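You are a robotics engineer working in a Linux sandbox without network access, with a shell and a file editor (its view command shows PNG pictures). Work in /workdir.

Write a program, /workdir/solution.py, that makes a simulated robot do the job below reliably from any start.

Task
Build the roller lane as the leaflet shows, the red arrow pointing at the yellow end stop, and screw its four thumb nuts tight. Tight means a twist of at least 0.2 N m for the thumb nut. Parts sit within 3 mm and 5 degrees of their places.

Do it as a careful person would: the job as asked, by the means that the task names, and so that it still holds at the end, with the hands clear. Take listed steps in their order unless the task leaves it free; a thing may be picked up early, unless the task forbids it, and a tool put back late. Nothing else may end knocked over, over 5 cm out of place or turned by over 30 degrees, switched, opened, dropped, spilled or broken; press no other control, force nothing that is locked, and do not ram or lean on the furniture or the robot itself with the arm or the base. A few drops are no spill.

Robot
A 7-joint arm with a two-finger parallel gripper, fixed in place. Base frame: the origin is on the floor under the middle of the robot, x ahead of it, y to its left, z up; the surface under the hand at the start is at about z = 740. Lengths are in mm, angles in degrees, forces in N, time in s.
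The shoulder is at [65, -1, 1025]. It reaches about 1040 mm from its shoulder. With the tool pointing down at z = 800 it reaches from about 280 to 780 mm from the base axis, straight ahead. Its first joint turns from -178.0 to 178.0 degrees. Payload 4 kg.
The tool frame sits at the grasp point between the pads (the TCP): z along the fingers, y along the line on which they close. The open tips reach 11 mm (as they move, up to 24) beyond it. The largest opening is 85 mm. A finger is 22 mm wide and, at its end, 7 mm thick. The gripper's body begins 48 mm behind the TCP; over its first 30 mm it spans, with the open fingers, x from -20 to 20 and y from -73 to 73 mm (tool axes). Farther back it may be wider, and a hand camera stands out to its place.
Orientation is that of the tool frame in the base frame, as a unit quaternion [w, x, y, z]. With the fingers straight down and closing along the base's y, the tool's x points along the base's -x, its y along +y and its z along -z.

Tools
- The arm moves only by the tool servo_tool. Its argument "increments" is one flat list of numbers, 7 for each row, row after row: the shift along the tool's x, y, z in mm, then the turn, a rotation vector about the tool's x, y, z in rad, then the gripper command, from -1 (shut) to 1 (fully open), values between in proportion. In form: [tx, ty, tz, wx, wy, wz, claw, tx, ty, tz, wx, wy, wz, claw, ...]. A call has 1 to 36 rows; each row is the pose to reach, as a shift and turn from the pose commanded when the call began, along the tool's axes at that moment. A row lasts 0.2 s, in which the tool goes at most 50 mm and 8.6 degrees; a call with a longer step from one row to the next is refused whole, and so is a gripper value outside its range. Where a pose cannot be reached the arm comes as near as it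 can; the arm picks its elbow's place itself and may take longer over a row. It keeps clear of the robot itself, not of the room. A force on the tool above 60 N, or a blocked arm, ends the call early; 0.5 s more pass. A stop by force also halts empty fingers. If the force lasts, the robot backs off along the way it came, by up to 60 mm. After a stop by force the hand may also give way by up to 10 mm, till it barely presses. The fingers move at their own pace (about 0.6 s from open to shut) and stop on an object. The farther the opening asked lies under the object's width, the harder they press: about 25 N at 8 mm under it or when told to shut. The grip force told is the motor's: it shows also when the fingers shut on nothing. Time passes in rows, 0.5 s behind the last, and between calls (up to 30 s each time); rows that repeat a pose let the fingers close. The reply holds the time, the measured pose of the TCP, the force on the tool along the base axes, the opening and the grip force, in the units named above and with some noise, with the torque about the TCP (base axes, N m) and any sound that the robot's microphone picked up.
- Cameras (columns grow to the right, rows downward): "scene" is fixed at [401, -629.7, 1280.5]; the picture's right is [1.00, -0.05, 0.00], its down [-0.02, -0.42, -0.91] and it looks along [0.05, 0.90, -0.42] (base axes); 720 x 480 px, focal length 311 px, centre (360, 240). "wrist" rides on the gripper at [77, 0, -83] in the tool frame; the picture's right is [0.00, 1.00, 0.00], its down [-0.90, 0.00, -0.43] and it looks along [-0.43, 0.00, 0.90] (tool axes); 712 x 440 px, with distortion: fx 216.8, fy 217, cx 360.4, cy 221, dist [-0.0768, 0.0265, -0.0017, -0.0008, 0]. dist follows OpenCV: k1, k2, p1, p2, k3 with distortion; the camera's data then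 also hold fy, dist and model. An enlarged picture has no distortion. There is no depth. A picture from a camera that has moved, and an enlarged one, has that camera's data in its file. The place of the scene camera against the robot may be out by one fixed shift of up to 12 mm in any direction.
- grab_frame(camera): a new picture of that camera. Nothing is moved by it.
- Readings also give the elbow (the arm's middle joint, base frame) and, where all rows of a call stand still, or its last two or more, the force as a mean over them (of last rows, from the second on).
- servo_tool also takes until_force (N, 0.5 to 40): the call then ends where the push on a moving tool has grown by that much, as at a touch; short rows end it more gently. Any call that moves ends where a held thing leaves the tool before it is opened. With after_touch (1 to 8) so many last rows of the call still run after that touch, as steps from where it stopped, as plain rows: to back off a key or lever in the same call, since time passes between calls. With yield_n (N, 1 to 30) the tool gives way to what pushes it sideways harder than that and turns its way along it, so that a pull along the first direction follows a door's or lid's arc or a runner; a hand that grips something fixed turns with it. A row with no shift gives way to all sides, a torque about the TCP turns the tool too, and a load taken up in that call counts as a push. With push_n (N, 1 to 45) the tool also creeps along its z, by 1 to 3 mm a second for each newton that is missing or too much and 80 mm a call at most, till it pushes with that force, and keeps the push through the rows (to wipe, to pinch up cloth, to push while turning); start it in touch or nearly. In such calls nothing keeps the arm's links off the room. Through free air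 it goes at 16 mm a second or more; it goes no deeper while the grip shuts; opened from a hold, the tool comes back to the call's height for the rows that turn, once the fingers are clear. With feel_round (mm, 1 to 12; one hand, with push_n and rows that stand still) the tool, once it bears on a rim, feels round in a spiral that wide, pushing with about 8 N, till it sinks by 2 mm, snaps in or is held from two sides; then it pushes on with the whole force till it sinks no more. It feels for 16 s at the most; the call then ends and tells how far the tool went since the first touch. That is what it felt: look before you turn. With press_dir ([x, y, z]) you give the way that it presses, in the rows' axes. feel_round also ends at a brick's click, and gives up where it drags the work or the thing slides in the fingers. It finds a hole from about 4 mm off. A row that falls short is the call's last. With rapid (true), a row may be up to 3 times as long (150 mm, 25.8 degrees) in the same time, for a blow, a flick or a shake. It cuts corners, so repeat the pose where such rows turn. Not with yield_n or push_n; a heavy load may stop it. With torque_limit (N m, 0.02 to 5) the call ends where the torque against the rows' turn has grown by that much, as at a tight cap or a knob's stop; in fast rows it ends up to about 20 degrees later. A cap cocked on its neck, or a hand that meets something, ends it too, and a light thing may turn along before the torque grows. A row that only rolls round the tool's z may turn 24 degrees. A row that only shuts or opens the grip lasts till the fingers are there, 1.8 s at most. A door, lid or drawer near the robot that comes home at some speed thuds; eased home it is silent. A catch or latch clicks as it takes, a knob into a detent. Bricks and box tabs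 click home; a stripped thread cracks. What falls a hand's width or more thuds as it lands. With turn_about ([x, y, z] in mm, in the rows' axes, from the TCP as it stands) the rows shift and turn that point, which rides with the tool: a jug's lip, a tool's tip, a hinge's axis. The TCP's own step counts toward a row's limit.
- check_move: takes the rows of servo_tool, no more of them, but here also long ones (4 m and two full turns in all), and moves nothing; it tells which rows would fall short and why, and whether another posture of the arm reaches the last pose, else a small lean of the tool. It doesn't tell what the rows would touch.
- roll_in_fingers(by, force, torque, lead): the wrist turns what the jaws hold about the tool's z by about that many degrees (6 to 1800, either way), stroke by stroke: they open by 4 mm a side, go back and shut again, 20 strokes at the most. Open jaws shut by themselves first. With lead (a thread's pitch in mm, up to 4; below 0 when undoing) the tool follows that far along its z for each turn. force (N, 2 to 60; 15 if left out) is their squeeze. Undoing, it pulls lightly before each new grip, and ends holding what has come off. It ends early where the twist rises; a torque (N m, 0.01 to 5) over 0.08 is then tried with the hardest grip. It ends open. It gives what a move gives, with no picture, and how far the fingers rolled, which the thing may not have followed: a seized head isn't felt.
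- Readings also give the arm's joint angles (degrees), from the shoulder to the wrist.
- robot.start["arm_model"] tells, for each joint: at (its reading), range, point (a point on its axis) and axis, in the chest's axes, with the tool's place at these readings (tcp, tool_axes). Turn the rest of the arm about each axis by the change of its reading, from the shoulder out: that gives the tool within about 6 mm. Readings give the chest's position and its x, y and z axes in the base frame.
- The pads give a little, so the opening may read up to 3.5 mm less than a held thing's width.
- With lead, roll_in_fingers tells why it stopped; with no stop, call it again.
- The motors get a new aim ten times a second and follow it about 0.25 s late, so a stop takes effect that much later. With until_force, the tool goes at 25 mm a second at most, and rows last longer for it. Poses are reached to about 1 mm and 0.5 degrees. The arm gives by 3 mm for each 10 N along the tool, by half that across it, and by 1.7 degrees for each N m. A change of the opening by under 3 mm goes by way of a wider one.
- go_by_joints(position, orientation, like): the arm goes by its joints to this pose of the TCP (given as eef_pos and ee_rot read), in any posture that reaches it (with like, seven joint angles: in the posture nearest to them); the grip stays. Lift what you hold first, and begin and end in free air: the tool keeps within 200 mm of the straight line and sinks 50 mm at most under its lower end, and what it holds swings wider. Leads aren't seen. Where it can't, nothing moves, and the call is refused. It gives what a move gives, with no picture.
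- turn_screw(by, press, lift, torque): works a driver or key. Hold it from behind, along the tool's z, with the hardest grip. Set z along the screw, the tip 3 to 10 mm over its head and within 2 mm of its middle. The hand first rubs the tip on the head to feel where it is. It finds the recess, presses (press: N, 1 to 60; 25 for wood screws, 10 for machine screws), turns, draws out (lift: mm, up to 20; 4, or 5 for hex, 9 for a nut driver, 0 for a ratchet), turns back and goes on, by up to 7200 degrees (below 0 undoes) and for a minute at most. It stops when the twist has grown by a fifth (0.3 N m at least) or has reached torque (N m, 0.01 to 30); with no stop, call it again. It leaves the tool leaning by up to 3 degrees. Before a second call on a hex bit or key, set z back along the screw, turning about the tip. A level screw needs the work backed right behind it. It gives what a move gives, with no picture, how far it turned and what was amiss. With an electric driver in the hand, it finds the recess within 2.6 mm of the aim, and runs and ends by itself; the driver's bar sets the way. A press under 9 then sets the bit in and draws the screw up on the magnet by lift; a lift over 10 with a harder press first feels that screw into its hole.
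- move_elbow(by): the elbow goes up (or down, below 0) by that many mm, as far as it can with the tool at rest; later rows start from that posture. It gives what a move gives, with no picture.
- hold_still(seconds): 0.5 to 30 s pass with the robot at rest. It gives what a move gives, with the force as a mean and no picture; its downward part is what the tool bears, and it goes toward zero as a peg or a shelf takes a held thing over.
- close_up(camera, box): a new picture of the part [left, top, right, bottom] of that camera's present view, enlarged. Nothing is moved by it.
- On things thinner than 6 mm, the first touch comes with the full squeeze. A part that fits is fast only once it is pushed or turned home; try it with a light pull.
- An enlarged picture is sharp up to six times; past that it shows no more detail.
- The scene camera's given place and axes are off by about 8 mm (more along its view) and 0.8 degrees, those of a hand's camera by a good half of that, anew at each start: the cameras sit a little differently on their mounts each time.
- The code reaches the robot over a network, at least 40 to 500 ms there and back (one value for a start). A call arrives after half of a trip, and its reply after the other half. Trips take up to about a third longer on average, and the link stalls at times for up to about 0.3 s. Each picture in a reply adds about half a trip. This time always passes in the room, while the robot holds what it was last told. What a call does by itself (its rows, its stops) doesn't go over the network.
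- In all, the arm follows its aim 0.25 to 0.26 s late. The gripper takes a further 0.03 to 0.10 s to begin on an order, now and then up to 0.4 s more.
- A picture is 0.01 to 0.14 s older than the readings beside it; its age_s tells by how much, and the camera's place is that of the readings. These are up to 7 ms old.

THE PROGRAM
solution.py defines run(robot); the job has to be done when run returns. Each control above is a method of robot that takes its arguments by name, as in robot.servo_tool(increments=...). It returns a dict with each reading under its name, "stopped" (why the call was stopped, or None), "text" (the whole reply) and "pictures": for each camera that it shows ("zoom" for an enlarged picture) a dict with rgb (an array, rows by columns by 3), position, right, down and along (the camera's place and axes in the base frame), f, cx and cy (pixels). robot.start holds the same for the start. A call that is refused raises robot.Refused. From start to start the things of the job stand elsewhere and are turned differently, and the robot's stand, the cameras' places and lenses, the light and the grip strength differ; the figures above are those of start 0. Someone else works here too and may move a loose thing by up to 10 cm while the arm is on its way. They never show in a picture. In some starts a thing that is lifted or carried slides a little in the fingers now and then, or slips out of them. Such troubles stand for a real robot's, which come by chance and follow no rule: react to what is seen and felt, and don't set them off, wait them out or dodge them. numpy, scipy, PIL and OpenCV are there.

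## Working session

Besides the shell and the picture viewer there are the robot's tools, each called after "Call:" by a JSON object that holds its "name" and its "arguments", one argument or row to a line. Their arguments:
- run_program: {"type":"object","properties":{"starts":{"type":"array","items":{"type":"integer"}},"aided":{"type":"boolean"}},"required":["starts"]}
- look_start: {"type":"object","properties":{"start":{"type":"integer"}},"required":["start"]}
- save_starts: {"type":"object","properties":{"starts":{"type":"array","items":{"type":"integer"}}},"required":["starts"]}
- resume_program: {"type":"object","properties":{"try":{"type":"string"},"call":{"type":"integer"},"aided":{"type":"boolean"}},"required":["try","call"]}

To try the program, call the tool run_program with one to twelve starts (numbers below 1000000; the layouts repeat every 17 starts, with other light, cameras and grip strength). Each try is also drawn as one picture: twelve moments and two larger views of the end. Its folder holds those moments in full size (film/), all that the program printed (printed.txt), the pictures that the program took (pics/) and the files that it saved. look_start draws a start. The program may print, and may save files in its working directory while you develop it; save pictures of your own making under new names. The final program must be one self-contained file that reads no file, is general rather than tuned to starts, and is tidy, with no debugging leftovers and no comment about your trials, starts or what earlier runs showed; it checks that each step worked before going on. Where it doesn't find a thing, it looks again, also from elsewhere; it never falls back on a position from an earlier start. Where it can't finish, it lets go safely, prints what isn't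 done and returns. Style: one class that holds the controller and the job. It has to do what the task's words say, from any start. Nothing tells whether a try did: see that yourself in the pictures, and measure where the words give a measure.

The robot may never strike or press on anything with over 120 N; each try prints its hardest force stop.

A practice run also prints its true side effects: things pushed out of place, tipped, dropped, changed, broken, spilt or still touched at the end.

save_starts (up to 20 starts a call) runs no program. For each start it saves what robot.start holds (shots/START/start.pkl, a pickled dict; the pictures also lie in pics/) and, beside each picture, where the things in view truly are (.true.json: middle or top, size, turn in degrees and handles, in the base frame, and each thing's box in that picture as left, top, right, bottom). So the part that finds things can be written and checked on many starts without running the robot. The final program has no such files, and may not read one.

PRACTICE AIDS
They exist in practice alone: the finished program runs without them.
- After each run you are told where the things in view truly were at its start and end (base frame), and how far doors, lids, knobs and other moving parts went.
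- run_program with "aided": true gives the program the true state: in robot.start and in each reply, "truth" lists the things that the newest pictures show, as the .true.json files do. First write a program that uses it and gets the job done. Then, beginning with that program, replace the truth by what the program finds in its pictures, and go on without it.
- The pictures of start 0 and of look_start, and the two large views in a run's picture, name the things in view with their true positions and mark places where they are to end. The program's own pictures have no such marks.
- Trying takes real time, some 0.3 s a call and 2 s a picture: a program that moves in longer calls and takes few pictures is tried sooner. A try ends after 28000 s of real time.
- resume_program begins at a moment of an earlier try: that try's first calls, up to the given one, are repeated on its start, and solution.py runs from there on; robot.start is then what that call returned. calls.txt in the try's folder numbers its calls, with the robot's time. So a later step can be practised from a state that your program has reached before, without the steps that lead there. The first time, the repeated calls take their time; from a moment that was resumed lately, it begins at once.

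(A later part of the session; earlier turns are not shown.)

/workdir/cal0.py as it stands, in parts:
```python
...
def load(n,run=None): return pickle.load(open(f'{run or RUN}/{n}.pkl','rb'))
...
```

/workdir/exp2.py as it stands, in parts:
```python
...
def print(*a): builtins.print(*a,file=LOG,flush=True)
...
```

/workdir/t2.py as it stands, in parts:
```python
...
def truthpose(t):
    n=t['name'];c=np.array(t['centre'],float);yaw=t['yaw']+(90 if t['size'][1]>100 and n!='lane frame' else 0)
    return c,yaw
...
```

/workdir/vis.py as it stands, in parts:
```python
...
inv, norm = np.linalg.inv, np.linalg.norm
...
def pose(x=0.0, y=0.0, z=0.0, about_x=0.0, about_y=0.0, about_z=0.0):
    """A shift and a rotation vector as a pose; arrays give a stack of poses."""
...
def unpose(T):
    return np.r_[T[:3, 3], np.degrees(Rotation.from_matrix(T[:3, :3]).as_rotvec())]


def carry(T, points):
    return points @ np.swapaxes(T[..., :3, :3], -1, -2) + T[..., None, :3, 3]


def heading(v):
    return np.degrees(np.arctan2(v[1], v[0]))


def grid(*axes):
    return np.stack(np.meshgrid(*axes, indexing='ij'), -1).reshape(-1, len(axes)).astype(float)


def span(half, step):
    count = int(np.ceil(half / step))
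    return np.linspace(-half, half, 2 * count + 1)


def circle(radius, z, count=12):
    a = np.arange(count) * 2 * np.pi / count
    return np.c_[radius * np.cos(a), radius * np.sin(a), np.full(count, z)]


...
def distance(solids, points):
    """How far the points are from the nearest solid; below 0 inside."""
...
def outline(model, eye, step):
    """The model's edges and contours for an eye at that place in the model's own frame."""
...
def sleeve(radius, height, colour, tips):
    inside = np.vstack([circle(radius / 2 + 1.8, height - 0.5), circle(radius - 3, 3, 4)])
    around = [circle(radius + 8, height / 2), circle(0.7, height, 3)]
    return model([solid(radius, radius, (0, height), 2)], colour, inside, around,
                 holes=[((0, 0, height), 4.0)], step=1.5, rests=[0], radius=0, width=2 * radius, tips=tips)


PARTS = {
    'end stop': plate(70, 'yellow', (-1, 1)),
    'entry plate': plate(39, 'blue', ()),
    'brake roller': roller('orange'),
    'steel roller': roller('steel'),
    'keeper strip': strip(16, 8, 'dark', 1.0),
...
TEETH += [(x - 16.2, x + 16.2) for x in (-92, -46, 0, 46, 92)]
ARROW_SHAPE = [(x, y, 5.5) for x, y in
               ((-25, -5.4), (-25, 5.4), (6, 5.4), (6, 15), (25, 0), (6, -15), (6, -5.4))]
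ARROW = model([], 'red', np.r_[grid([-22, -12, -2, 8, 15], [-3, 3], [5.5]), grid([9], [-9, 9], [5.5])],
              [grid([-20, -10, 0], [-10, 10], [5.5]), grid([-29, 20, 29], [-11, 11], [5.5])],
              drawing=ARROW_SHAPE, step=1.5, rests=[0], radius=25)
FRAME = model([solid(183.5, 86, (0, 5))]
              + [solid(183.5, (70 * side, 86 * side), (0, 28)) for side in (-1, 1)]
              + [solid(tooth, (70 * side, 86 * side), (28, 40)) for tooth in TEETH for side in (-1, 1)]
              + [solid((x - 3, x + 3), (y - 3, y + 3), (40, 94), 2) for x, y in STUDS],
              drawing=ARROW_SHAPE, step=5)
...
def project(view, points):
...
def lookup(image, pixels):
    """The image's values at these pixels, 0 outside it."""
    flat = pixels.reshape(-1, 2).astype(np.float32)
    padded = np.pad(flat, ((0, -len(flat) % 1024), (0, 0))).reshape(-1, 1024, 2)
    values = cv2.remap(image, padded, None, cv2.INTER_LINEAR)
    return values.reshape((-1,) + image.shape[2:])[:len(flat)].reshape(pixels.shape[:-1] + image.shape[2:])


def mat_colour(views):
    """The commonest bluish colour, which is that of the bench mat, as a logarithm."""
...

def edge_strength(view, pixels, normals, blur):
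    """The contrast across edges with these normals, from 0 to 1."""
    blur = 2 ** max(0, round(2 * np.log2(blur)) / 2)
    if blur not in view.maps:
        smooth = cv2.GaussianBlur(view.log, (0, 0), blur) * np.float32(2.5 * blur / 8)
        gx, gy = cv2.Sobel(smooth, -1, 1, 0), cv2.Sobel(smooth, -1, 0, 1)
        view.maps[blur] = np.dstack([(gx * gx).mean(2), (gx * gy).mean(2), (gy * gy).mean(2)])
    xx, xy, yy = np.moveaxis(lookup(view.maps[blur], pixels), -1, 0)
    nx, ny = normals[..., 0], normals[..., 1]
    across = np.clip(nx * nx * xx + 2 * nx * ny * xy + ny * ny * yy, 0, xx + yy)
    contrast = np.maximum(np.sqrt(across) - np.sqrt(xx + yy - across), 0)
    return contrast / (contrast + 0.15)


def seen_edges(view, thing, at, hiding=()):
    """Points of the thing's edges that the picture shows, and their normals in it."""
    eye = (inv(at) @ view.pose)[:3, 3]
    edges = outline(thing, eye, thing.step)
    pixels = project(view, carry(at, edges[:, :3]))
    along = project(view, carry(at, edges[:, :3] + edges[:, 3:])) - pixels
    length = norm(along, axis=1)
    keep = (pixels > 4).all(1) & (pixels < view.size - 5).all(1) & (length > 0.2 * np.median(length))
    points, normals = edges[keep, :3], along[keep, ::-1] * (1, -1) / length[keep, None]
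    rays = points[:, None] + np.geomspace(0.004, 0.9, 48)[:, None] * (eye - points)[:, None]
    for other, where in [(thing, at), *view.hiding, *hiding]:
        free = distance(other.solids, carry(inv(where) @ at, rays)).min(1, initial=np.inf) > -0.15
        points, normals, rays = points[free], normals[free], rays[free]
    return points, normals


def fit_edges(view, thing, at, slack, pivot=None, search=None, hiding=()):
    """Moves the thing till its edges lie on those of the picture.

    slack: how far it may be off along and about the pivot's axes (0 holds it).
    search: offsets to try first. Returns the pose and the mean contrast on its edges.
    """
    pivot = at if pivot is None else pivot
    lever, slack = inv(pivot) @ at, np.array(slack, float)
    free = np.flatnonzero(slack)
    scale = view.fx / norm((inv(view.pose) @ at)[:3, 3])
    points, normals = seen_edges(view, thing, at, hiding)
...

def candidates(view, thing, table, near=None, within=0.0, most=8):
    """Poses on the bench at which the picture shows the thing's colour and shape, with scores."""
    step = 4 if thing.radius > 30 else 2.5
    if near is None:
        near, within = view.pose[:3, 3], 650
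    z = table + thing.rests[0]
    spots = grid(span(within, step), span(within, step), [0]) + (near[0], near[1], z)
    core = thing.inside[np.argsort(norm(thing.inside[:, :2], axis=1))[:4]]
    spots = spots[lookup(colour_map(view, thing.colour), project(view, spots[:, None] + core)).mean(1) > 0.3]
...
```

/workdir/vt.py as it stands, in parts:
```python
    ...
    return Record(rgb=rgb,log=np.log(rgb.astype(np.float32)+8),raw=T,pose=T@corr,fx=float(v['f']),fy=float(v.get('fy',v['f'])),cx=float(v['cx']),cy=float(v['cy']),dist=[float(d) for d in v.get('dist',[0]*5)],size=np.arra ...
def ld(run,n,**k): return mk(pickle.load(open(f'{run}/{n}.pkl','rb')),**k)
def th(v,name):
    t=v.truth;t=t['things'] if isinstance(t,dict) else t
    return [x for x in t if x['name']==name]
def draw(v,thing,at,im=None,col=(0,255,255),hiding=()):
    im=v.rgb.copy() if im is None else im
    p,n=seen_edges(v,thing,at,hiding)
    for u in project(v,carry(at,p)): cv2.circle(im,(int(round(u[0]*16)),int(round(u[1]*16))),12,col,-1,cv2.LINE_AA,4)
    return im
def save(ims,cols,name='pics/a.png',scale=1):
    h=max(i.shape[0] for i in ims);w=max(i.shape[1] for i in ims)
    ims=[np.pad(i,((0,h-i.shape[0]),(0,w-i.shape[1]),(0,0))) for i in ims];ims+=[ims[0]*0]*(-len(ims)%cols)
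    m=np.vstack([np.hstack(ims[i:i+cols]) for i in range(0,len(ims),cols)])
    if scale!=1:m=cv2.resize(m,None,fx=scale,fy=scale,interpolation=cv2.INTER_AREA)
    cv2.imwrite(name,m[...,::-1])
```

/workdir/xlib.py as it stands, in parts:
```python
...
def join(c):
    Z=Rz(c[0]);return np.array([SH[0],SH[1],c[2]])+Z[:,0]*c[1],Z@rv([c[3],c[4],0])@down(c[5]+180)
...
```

View /workdir/pics/a.png

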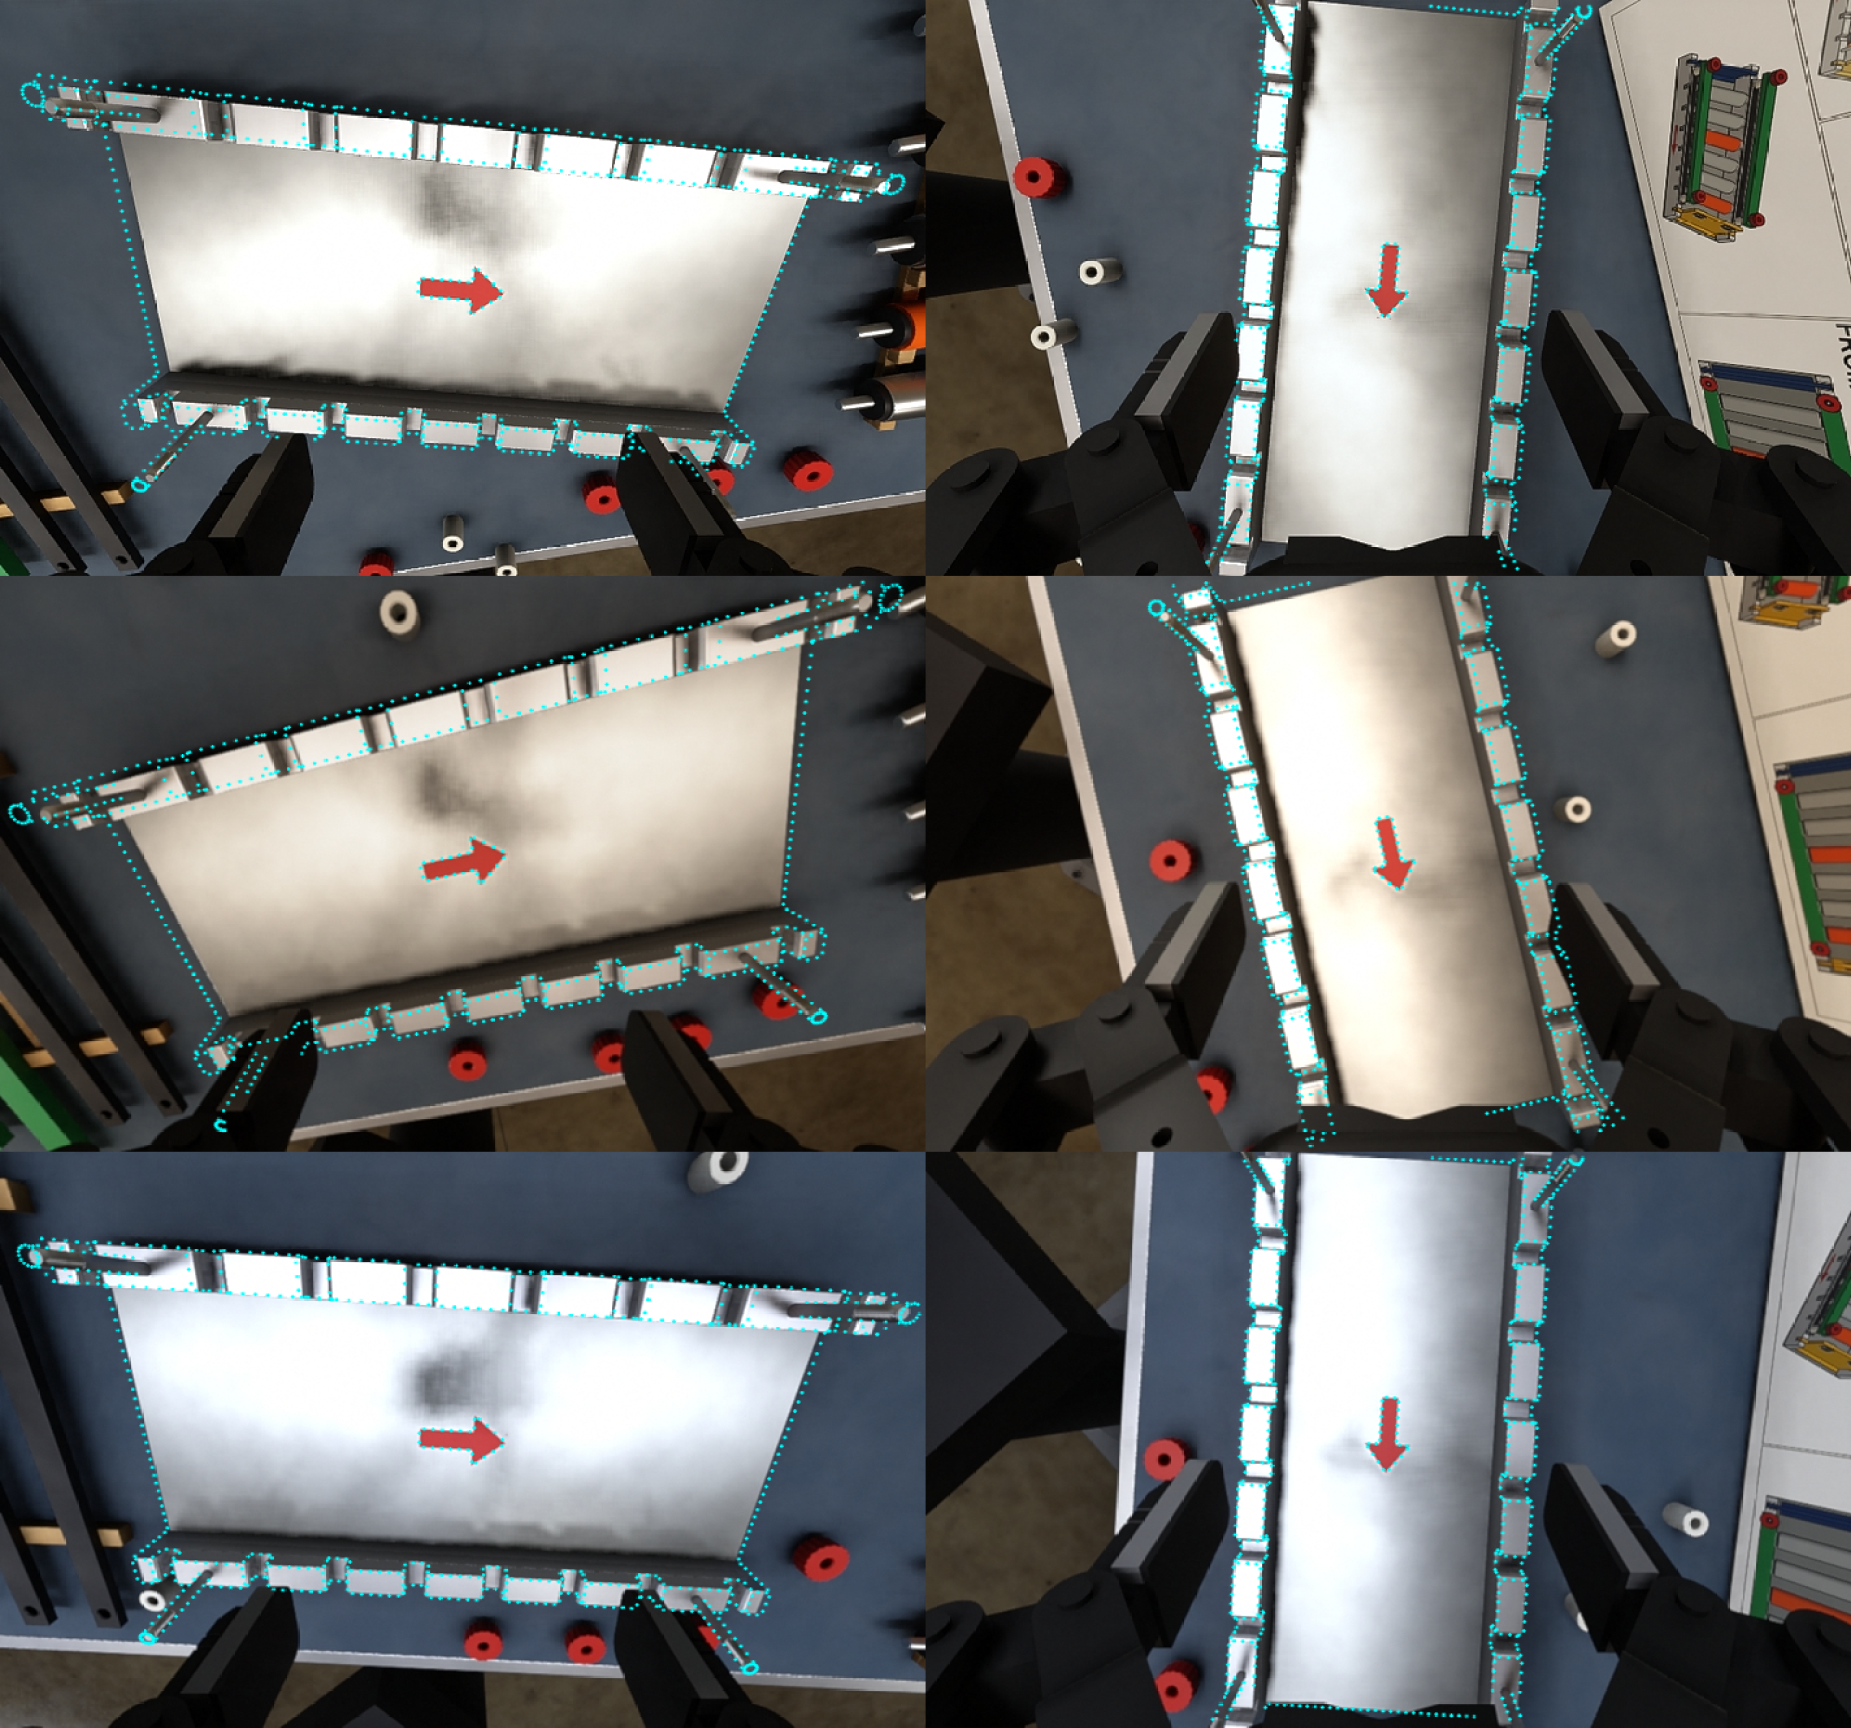

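```bash
cd /workdir && cat > /tmp/m.py <<'E'
import sys;sys.path.insert(0,'/workdir')
from vt import *
import os
for run in ('runs/008_start4','runs/006_start20'):
  fs=sorted(glob.glob(run+'/*.pkl'),key=os.path.getmtime);out=[]
  for f in fs:
    n=os.path.basename(f)[:-4]
    if n=='start' or ('008' in run and not n.endswith(('_down','_at','top'))) or n[:2] in('sn','so','fr'):continue
    v=ld(run,n);out.append(f"{n} {v.tool[:3,3].round().astype(int)} {(v.raw[:3,3]-carry(v.tool,np.array([[77,0,-83.]]))[0]).round(1)}")
  for i in range(0,min(len(out),24),3):print(' | '.join(out[i:i+3]))
print(pickle.load(open('runs/008_start4/top.pkl','rb'))['position'])
E
python /tmp/m.py | sed 's/  */ /g'
```

```text
top [ 363 15 1070] [-0.2 -0.4 1.1] | end_at [400 476 811] [-0.5 -0.4 0.8] | end_down [ 465 -153 816] [ 0. -0.9 1.3]
ent_at [ 441 -501 782] [-0.6 -0.6 1. ] | ent_down [461 184 787] [-0.6 -0.7 0.9] | bra0_at [ 468 -307 775] [-0.6 -0.5 1.1]
bra0_down [463 37 796] [-0.9 -0.5 0.9] | bra1_at [ 613 -349 775] [-0.3 -0.3 1.4] | bra1_down [ 463 -100 788] [-0.5 -0.6 1.2]
ste0_at [ 567 -336 777] [-0.5 -0.6 0.7] | ste0_down [463 131 789] [-0.2 -0.9 0.8] | ste1_at [ 424 -291 775] [-0.5 -0.3 0.9]
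ste1_down [461 85 787] [-0.7 -0.2 1.2] | ste2_at [ 664 -359 775] [-0.5 -0.2 1.2] | ste2_down [458 -8 788] [-0.1 -0.6 1.1]
ste3_at [ 517 -318 775] [-0.6 -0.4 1. ] | ste3_down [460 -54 788] [-0.6 -0.3 1.6] | kee0_at [481 238 779] [-0.7 -0.7 0.9]
kee0_down [541 15 807] [-0.5 -0.6 1. ] | kee1_at [478 287 776] [-0.1 -0.6 1.2] | kee1_down [385 14 805] [ 0.2 -1. 1.4]
spa0_at [590 -20 771] [-0.5 -0.5 1.3] | spa0_down [ 543 -127 819] [-0.1 -0.7 1.1] | spa1_at [ 345 -137 770] [-0.6 -0.3 1. ]
sf0 [ 95 405 1041] [ 0.7 -0.9 0.9] | sf1 [ 321 311 1040] [ 0.2 -0.8 0.9] | sf2 [ 453 105 1042] [-0.1 -0.2 1.1]
sf3 [ 443 -138 1042] [ 0.2 -0.8 0.1] | sf4 [ 292 -332 1044] [ 0.5 -0.1 0.9] | cal0 [ 461 -171 918] [ 0.1 -0.6 1.9]
cal1 [ 463 -172 898] [ 0.6 -0.2 0.8] | cal2 [ 463 -171 936] [ 0.4 -0.7 1.3] | cal3 [ 463 -169 897] [-0.2 -0.6 0.9]
cal4 [ 462 -170 937] [ 0.3 -0.4 1. ] | cal5 [ 463 -171 896] [ 0.4 -0.6 1.1] | end0 [380 367 906] [ 0.1 -0.4 1.2]
gui0 [498 215 929] [ 0.2 -0.3 1. ] | kee0 [510 114 927] [ 0.3 -0. 1. ] | spa0 [271 -46 858] [ 0.5 -0.1 1.2]
spa1 [321 172 862] [ 0.3 -1.2 1.3] | ste0 [ 494 -489 870] [ 0.4 -0.4 0.9] | ste2 [ 721 -446 861] [-0. -0.6 1.6]
bra0 [ 394 -482 868] [ 0.6 -0.4 1. ] | ent0 [ 550 -622 864] [-0.1 -0.9 0.6]
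[ 396.2 16.5 1179.1]
```

```bash
cd /workdir && python - <<'E'
s=open('vis.py').read()
a=s.index('def edge_strength');b=s.index('def candidates')
s=s[:a]+'''def edge_strength(view, pixels, normals, blur):
    """The contrast across edges with these normals, from 0 to 1."""
    blur = 2 ** max(-0.5, round(2 * np.log2(blur)) / 2)
    if blur not in view.maps:
        rgb = view.rgb.astype(np.float32)
        smooth = cv2.GaussianBlur(rgb, (0, 0), blur)
        gain = np.float32(2.5 * max(blur, 1.5) / 8) / (cv2.GaussianBlur(rgb, (0, 0), 4 * blur + 4) + 25)
        gx, gy = gain * cv2.Sobel(smooth, -1, 1, 0), gain * cv2.Sobel(smooth, -1, 0, 1)
        view.maps[blur] = np.dstack([(gx * gx).mean(2), (gx * gy).mean(2), (gy * gy).mean(2)])
    xx, xy, yy = np.moveaxis(lookup(view.maps[blur], pixels), -1, 0)
    nx, ny = normals[..., 0], normals[..., 1]
    across = np.clip(nx * nx * xx + 2 * nx * ny * xy + ny * ny * yy, 0, xx + yy)
    contrast = np.maximum(np.sqrt(across) - np.sqrt(xx + yy - across), 0)
    return contrast / (contrast + 0.12)


def seen_edges(view, thing, at):
    """Points of the thing's edges that the picture shows, their normals in it, and its pixels per mm."""
    eye = (inv(at) @ view.pose)[:3, 3]
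    edges = outline(thing, eye, thing.step)
    pixels = project(view, carry(at, edges[:, :3]))
    along = project(view, carry(at, edges[:, :3] + edges[:, 3:])) - pixels
    length = norm(along, axis=1)
    keep = (pixels > 4).all(1) & (pixels < view.size - 5).all(1) & (length > 0.2 * np.median(length))
    points, normals = edges[keep, :3], along[keep, ::-1] * (1, -1) / length[keep, None]
    rays = points[:, None] + np.geomspace(0.004, 0.9, 48)[:, None] * (eye - points)[:, None]
    for other, where in [(thing, at), *view.hiding]:
        free = distance(other.solids, carry(inv(where) @ at, rays)).min(1, initial=np.inf) > -0.15
        points, normals, rays = points[free], normals[free], rays[free]
    return points, normals, view.fx / norm(eye)


def search_edges(view, thing, at, offsets, pivot=None):
    """The pose, among these offsets about the pivot, that puts most edges on those of the picture."""
    pivot = at if pivot is None else pivot
    points, normals, scale = seen_edges(view, thing, at)
    if len(points) < 12:
        return at
    few = slice(None, None, len(points) // 250 + 1)
    poses = pivot @ pose(*offsets.T) @ inv(pivot) @ at
    pixels = project(view, carry(poses.astype(np.float32), points[few].astype(np.float32)))
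    score = edge_strength(view, pixels, normals[few], 0.8 * scale).mean(1)
    return poses[np.argmax(score - 0.02 * norm(offsets / (abs(offsets).max(0) + 1e-9), axis=1))]


def fit_edges(views, thing, at, slack, pivot=None, mount_slack=(0,) * 6):
    """Moves the thing till its edges lie on those of the pictures.

    slack says how far it may be off along and about the pivot's axes, mount_slack the same of the camera.
    Returns its pose, the mean contrast on its edges and the camera's correction.
    """
    pivot = at if pivot is None else pivot
    lever, slack = inv(pivot) @ at, np.r_[slack, mount_slack].astype(float)
    free, offset = np.flatnonzero(slack), np.zeros(12)
    sights = [(view, *seen_edges(view, thing, at)) for view in views]
    sights = [sight for sight in sights if len(sight[1]) >= 12]
    if not sights:
        return at, 0.0, np.eye(4)
    nudges, taps = np.vstack([np.zeros(12), 0.1 * np.eye(12)[free]]), np.linspace(-2.5, 2.5, 17)
    for width in np.geomspace(1.3, 0.35, 24):
        places, mounts = (pose(*part.T) for part in np.hsplit(offset + nudges, 2))
        stiffness = np.diag(0.5 / slack[free] ** 2)
        pull, contrast = -stiffness @ offset[free], []
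        for view, points, normals, scale in sights:
            seen_as = view.pose @ inv(view.pose @ mounts) @ pivot @ places @ lever
            pixels = project(view, carry(seen_as, points))
            slope = ((pixels[1:] - pixels[0]) * normals).sum(-1).T / 0.1 / scale
            steps = taps * max(width, 1 / scale)
            probes = pixels[0][:, None] + steps[:, None] * scale * normals[:, None]
            strength = edge_strength(view, probes, normals[:, None], 0.2 * scale)
            weight = strength ** 4 / (1.3 - strength) ** 2 * np.exp(-taps ** 2 / 2)
            miss = weight @ steps / (weight.sum(1) + 1e-9)
            trust = (strength * np.exp(-taps ** 2 / 4)).max(1) ** 2
            stiffness += (slope.T * trust) @ slope
            pull += slope.T @ (trust * miss)
            contrast.append(strength[:, 5:12].max(1))
        offset[free] += np.linalg.solve(stiffness, pull)
    return pivot @ pose(*offset[:6]) @ lever, float(np.concatenate(contrast).mean()), pose(*offset[6:])


'''+s[b:]
s=s.replace("around = [circle(radius + 8, height / 2), circle(0.7, height, 3)]","around = [circle(radius + 8, height / 2)] + [circle(0.7, height, 3)] * (colour == 'white')")
open('vis.py','w').write(s)
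s=open('vt.py').read()
s=s.replace("p,n=seen_edges(v,thing,at,hiding)","p,n,_=seen_edges(v,thing,at)")
open('vt.py','w').write(s)
E
cat > t3.py <<'E'
from vt import *
def calib(run,verbose=False):
    A=[ld(run,f'cal{k}') for k in range(6) if glob.glob(f'{run}/cal{k}.pkl')];Fv=[ld(run,f'fr{k}') for k in range(6) if glob.glob(f'{run}/fr{k}.pkl')]
    SV=[ld(run,f'sf{k}') for k in range(5)];mat=mat_colour(SV)
    for v in A+Fv:v.mat=mat
    bias=np.mean([v.raw[:3,3]-carry(v.tool,np.array([[77,0,-83.]]))[0] for v in A+SV],0)
    for v in A+Fv:v.raw[:3,3]-=bias;v.pose=v.raw.copy()
    t=th(A[0],'lane frame')[0];frame=pose(*t['centre'][:2],740,0,0,t['yaw']+1.5)
    def show(tag,q):
        if verbose:print(' ',tag,unpose(inv(Fv[0].raw)@Fv[0].pose),unpose(frame)[[0,1,2,5]]-[*t['centre'][:2],740,t['yaw']],unpose(frame)[3:5],np.round(q,2))
    obs=[];P=np.array(ARROW_SHAPE)
    for v in Fv:
        at=candidates(v,ARROW,740,frame[:3,3],15,1)[0][1]
        at,q,_=fit_edges([v],ARROW,at,[3,3,5,0,0,3]);obs.append(project(v,carry(at,P)))
    def res(x):
        for v in Fv:v.pose=v.raw@pose(*x[:6])
        return np.r_[np.concatenate([(project(v,carry(frame@pose(*x[6:9],0,0,x[9]),P))-uv).ravel() for v,uv in zip(Fv,obs)]),x[:6]*[.1,.1,.1,.5,.5,.5],x[8]*.2]
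    x=np.zeros(10)
    for it in range(4):
        J=np.array([(res(x+d)-res(x-d))/.2 for d in np.eye(10)*.1]).T;x-=np.linalg.lstsq(J,res(x),rcond=None)[0]
    r=res(x);frame=frame@pose(*x[6:9],0,0,x[9]);show('A',r.std())
    for it in range(2):
        frame,q,c=fit_edges(Fv,FRAME,frame,[2,2,2,0,0,1],mount_slack=[3,3,3,1,1,1])
        for v in Fv:v.pose=v.pose@c
    show('F',q);corr=inv(Fv[0].raw)@Fv[0].pose
    if verbose:
        for v in A:v.pose=v.raw@corr
        a,q,_=fit_edges(A,ARROW,frame,[2,2,2,0,0,1]);print('     arrow',unpose(inv(frame)@a)[[0,1,2,5]],'single',np.abs([unpose(inv(frame)@fit_edges([v],FRAME,frame,[2,2,0,0,0,1])[0])[[0,1,5]] for v in Fv]).max(0),np.abs([unpose(inv(a)@fit_edges([v],ARROW,a,[2,2,0,0,0,1])[0])[[0,1,5]] for v in A]).max(0))
    return corr,bias,mat,frame,Fv
if __name__=='__main__':
    ims=[];C={}
    for s in S:
        print(s);corr,bias,mat,frame,Fv=calib(f'runs/006_start{s}',verbose=True);C[s]=(corr,bias,mat,frame)
        if s in(17,22):ims+=[draw(Fv[k],FRAME,frame) for k in(0,3)]
    pickle.dump(C,open('cal8.pkl','wb'));save(ims,2,scale=1.3)
E
time python t3.py
```

```text
17
  A [-1.27  2.59 -6.    0.24  0.2   0.47] [-0.74 -0.67  0.94 -0.59] [0. 0.] 0.15
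  F [-0.56  1.81 -6.7   0.1   0.04  0.36] [-0.75 -0.73 -0.2  -0.43] [0. 0.] 0.77
     arrow [ 0.09 -0.03  0.61 -0.12] single [0.2  0.15 0.03] [0.26 0.36 0.07]
20
  A [ 1.2   0.86 -2.53 -0.36 -0.2   0.12] [ 0.42  0.85 -0.07 -0.43] [0. 0.] 0.13
  F [ 0.39  1.5  -2.38 -0.25 -0.04  0.27] [ 0.33  0.94 -0.12 -0.41] [0. 0.] 0.74
     arrow [-0.08 -0.01  0.74 -0.13] single [0.33 0.1  0.06] [0.31 0.26 0.04]
22
  A [-4.09  0.6  -5.98 -0.46  0.33  0.07] [-0.23  0.01 -0.07 -0.3 ] [0. 0.] 0.12
  F [-2.88  2.73 -6.04 -0.05  0.08 -0.08] [-0.35  0.12 -0.32 -0.12] [0. 0.] 0.73
     arrow [ 0.27 -0.07  0.75 -0.12] single [0.58 0.15 0.05] [0.21 0.24 0.03]
23
  A [-1.3  -4.38 -2.6   0.04  0.38 -0.05] [ 0.47  0.1  -1.23 -0.67] [0. 0.] 0.14
  F [-0.48 -3.97 -1.53  0.05  0.21 -0.16] [ 0.39  0.18 -0.11 -0.51] [0. 0.] 0.73
     arrow [ 0.14 -0.05  0.53 -0.13] single [0.23 0.09 0.06] [0.3  0.21 0.03]
25
  A [ 0.7   1.52 -1.96  0.08 -0.08 -0.42] [-0.01  0.16 -0.77 -0.13] [0. 0.] 0.1
  F [ 1.02  3.13 -1.67  0.36 -0.15 -0.48] [-0.09  0.23 -0.13  0.02] [0. 0.] 0.75
     arrow [ 0.15 -0.01  0.66 -0.13] single [0.23 0.1  0.04] [0.24 0.29 0.04]
28
  A [ 5.01 -1.53  6.82 -0.12  0.06  0.1 ] [ 0.55 -0.07 -2.18 -0.07] [0. 0.] 0.15
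  F [4.61 0.33 8.   0.18 0.13 0.17] [ 0.49 -0.02 -0.35  0.04] [0. 0.] 0.75
     arrow [ 0.06  0.03  0.58 -0.14] single [0.22 0.12 0.05] [0.06 0.3  0.03]
31
  A [-0.79 -2.41  0.93  0.29  0.26  0.13] [-0.12 -0.06 -0.26 -0.06] [-0. -0.] 0.12
  F [ 0.02 -2.6   1.42  0.23  0.09  0.05] [-0.13 -0.02 -0.26  0.13] [-0. -0.] 0.76
     arrow [ 0.15 -0.07  0.75 -0.13] single [0.26 0.14 0.02] [0.22 0.24 0.03]
33
  A [ 1.69  4.01  5.38 -0.04  0.52  0.13] [-0.26 -0.03  0.15 -0.56] [0. 0.] 0.12
  F [ 2.96  3.37  5.73 -0.19  0.24 -0.06] [-0.33  0.01  0.06 -0.33] [0. 0.] 0.77
     arrow [ 0.18 -0.03  0.58 -0.11] single [0.18 0.1  0.02] [0.3  0.19 0.01]
real	0m23.840s
user	0m23.268s
sys	0m0.415s
```

View /workdir/pics/a.png

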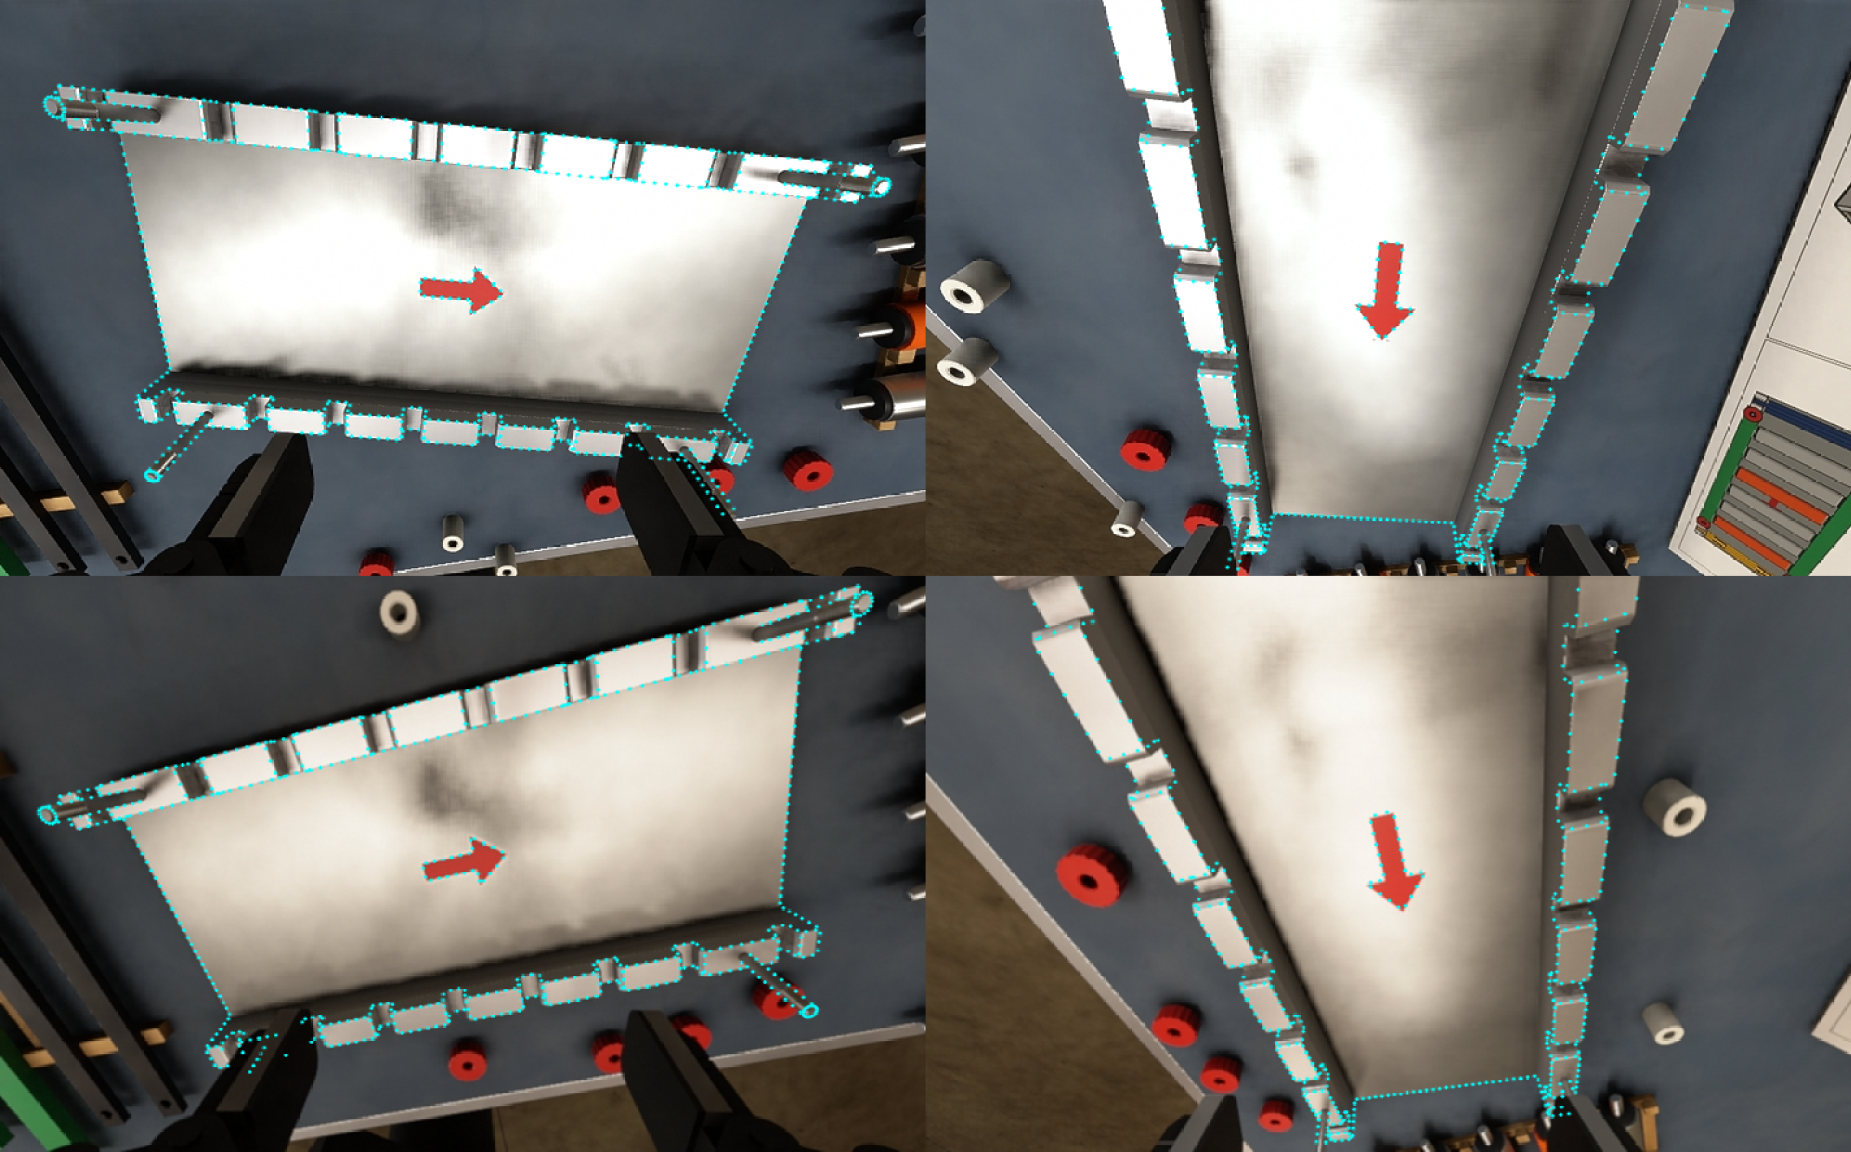

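```bash
cd /workdir && sed -i 's/5\.5\]/6]/g; s/(x, y, 5\.5)/(x, y, 6)/' vis.py && cat > t4.py <<'E'
from vt import *
from t2 import truthpose
C=pickle.load(open('cal8.pkl','rb'));ims=[]
NM={n[:3]:n for n in PARTS}
for n in ('end0','ent0','bra0','ste0','ste2','kee0','gui0','spa0','spa1'):
    txt=[]
    for s in S:
        corr,bias,mat,frame=C[s];run=f'runs/006_start{s}'
        if not glob.glob(f'{run}/{n}.pkl'):continue
        v=ld(run,n,corr=corr,bias=bias,mat=mat);name=NM[n[:3]];thing=PARTS[name]
        t=min(th(v,name),key=lambda t:norm(np.array(t['centre'][:2])-(v.tool@[0,0,110,1])[:2]));c,yaw=truthpose(t)
        K=candidates(v,thing,740,c+[5,-4,0],20,1)
        if not K:txt.append('NONE');continue
        sc,at=K[0];R=[]
        for z in thing.rests:
            a=at.copy();e=v.pose[:3,3];a[:3,3]=e+(at[:3,3]-e)*(740+z-e[2])/(at[2,3]-e[2])
            a=search_edges(v,thing,a,grid(span(6,1),span(5,1),[0],[0],[0],span(3*bool(thing.radius),.75)))
            a,q,_=fit_edges([v],thing,a,[2,2,0,0,0,1*bool(thing.radius)]);R.append((q,a))
        R.sort(key=lambda r:-r[0]);q,a=R[0]
        d=a[:3,:3].T@(a[:3,3]-c-(frame[:3,3]-[*th(ld(run,'fr0'),'lane frame')[0]['centre'][:2],740])*0);dy=(heading(a[:,0])-yaw+90)%180-90
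        txt.append(f'{sc:.2f}/{q:.2f}'+(f'>{R[1][0]:.2f} z{a[2,3]-740:.0f}' if len(R)>1 else '')+f'({d[0]:.1f},{d[1]:.1f},{dy*bool(thing.radius):.1f})')
        if s==22:ims.append(draw(v,thing,a))
    print(n,*txt)
save(ims,3,scale=.9)
E
time python t4.py
```

```text
end0 0.65/0.69(15.6,-0.1,0.1) 0.59/0.53(20.4,-2.9,-4.1) 0.66/0.67(-0.5,-0.7,-1.8) 0.72/0.77(-0.1,-0.4,-0.3) 0.70/0.67(-9.3,0.2,0.4) 0.86/0.80(0.0,-0.5,-0.0) 1.00/0.80(0.1,0.0,-0.1) 0.58/0.82(-1.0,0.2,-0.1)
ent0 0.98/0.76(0.8,0.5,-0.6) 0.99/0.74(-0.6,-0.1,0.2) 0.94/0.72(-1.2,-0.5,-0.4) 1.00/0.67(0.3,-0.3,0.1) 0.59/0.53(0.7,-1.6,-2.5) 0.63/0.69(-0.5,0.0,0.2) 1.00/0.69(1.0,0.0,0.1) 0.72/0.77(0.3,0.4,0.1)
bra0 1.00/0.75>0.72 z20(0.7,0.2,-0.7) 1.00/0.72>0.65 z20(1.3,-0.0,-0.1) 0.99/0.70>0.67 z20(0.7,0.6,0.3) 0.99/0.71>0.68 z20(0.3,0.4,-0.1) 1.00/0.74>0.70 z20(1.1,-0.7,-0.6) 1.00/0.74>0.66 z20(0.8,-0.3,-0.0) 1.00/0.75>0.66 z20(-0.4,-0.6,0.2) 0.98/0.77>0.74 z20(0.1,0.1,-0.6)
ste0 0.85/0.61>0.59 z20(0.7,0.5,-0.6) 0.91/0.63>0.60 z20(1.0,-0.4,-0.2) 0.65/0.55>0.51 z20(0.2,-0.4,0.5) 0.68/0.34>0.34 z14(-20.8,2.8,-5.5) 0.86/0.60>0.53 z20(0.6,-0.6,-0.7) 0.90/0.61>0.57 z20(-0.0,-0.4,-0.1) 0.68/0.37>0.36 z14(16.8,2.4,-5.8) 0.68/0.66>0.62 z20(0.4,-0.7,-0.5)
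ste2 0.97/0.68>0.62 z20(0.9,-0.7,-0.7) 1.00/0.56>0.44 z14(0.8,-0.9,-0.3) 0.79/0.55>0.43 z14(4.7,0.1,1.0) 0.74/0.56>0.53 z20(0.7,-2.5,-2.2) 1.00/0.46>0.39 z14(0.4,2.3,-2.6) 0.81/0.53>0.53 z14(5.7,-4.9,2.2) 0.73/0.40>0.37 z14(-10.1,-6.0,1.8) 0.81/0.66>0.62 z20(0.6,-0.6,-0.6)
kee0 0.96/0.77>0.70 z12(-0.5,0.0,0.1) 1.00/0.73>0.67 z12(0.3,0.7,0.3) 0.88/0.70>0.67 z12(-0.7,1.0,-0.6) 1.00/0.69>0.64 z12(-0.1,0.2,-0.3) 0.98/0.74>0.69 z12(0.0,1.0,0.1) 0.98/0.72>0.68 z12(0.3,-0.1,0.2) 0.94/0.77>0.69 z12(0.2,-0.3,-0.3) 0.96/0.78>0.73 z12(-0.5,-0.2,-0.4)
gui0 1.00/0.86>0.78 z12(-0.3,0.3,0.1) 1.00/0.85>0.77 z12(0.2,-0.1,0.3) 1.00/0.82>0.74 z12(-0.7,0.5,-0.5) 0.98/0.83>0.73 z0(0.2,-0.2,-0.1) 1.00/0.85>0.76 z12(0.3,0.6,0.2) 1.00/0.84>0.76 z12(-0.5,-0.0,0.3) 0.84/0.78>0.77 z12(-18.5,8.6,-0.2) 1.00/0.86>0.78 z12(-0.4,0.4,-0.4)
spa0 0.69/0.80(-0.7,-0.3,0.0) 0.75/0.76(0.3,0.7,-0.0) 0.97/0.83(-0.4,-0.0,0.0) 0.71/0.72(0.4,-0.1,-0.0) 0.88/0.79(-0.7,0.3,0.0) 0.88/0.81(0.5,0.4,0.0) 0.87/0.84(0.1,-0.4,-0.0) 0.92/0.86(0.1,-0.5,0.0)
spa1 0.88/0.86(-0.9,-0.9,0.0) 0.93/0.84(0.3,-0.5,0.0) 0.88/0.81(-0.5,-0.4,-0.0) 0.88/0.81(0.4,-0.1,0.0) 0.87/0.82(-0.0,0.4,-0.0) 0.88/0.81(0.7,-0.8,0.0) 0.88/0.82(-0.7,-0.9,-0.0) 0.86/0.86(0.1,0.1,-0.0)
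real	0m12.352s
user	0m11.532s
sys	0m0.463s
```

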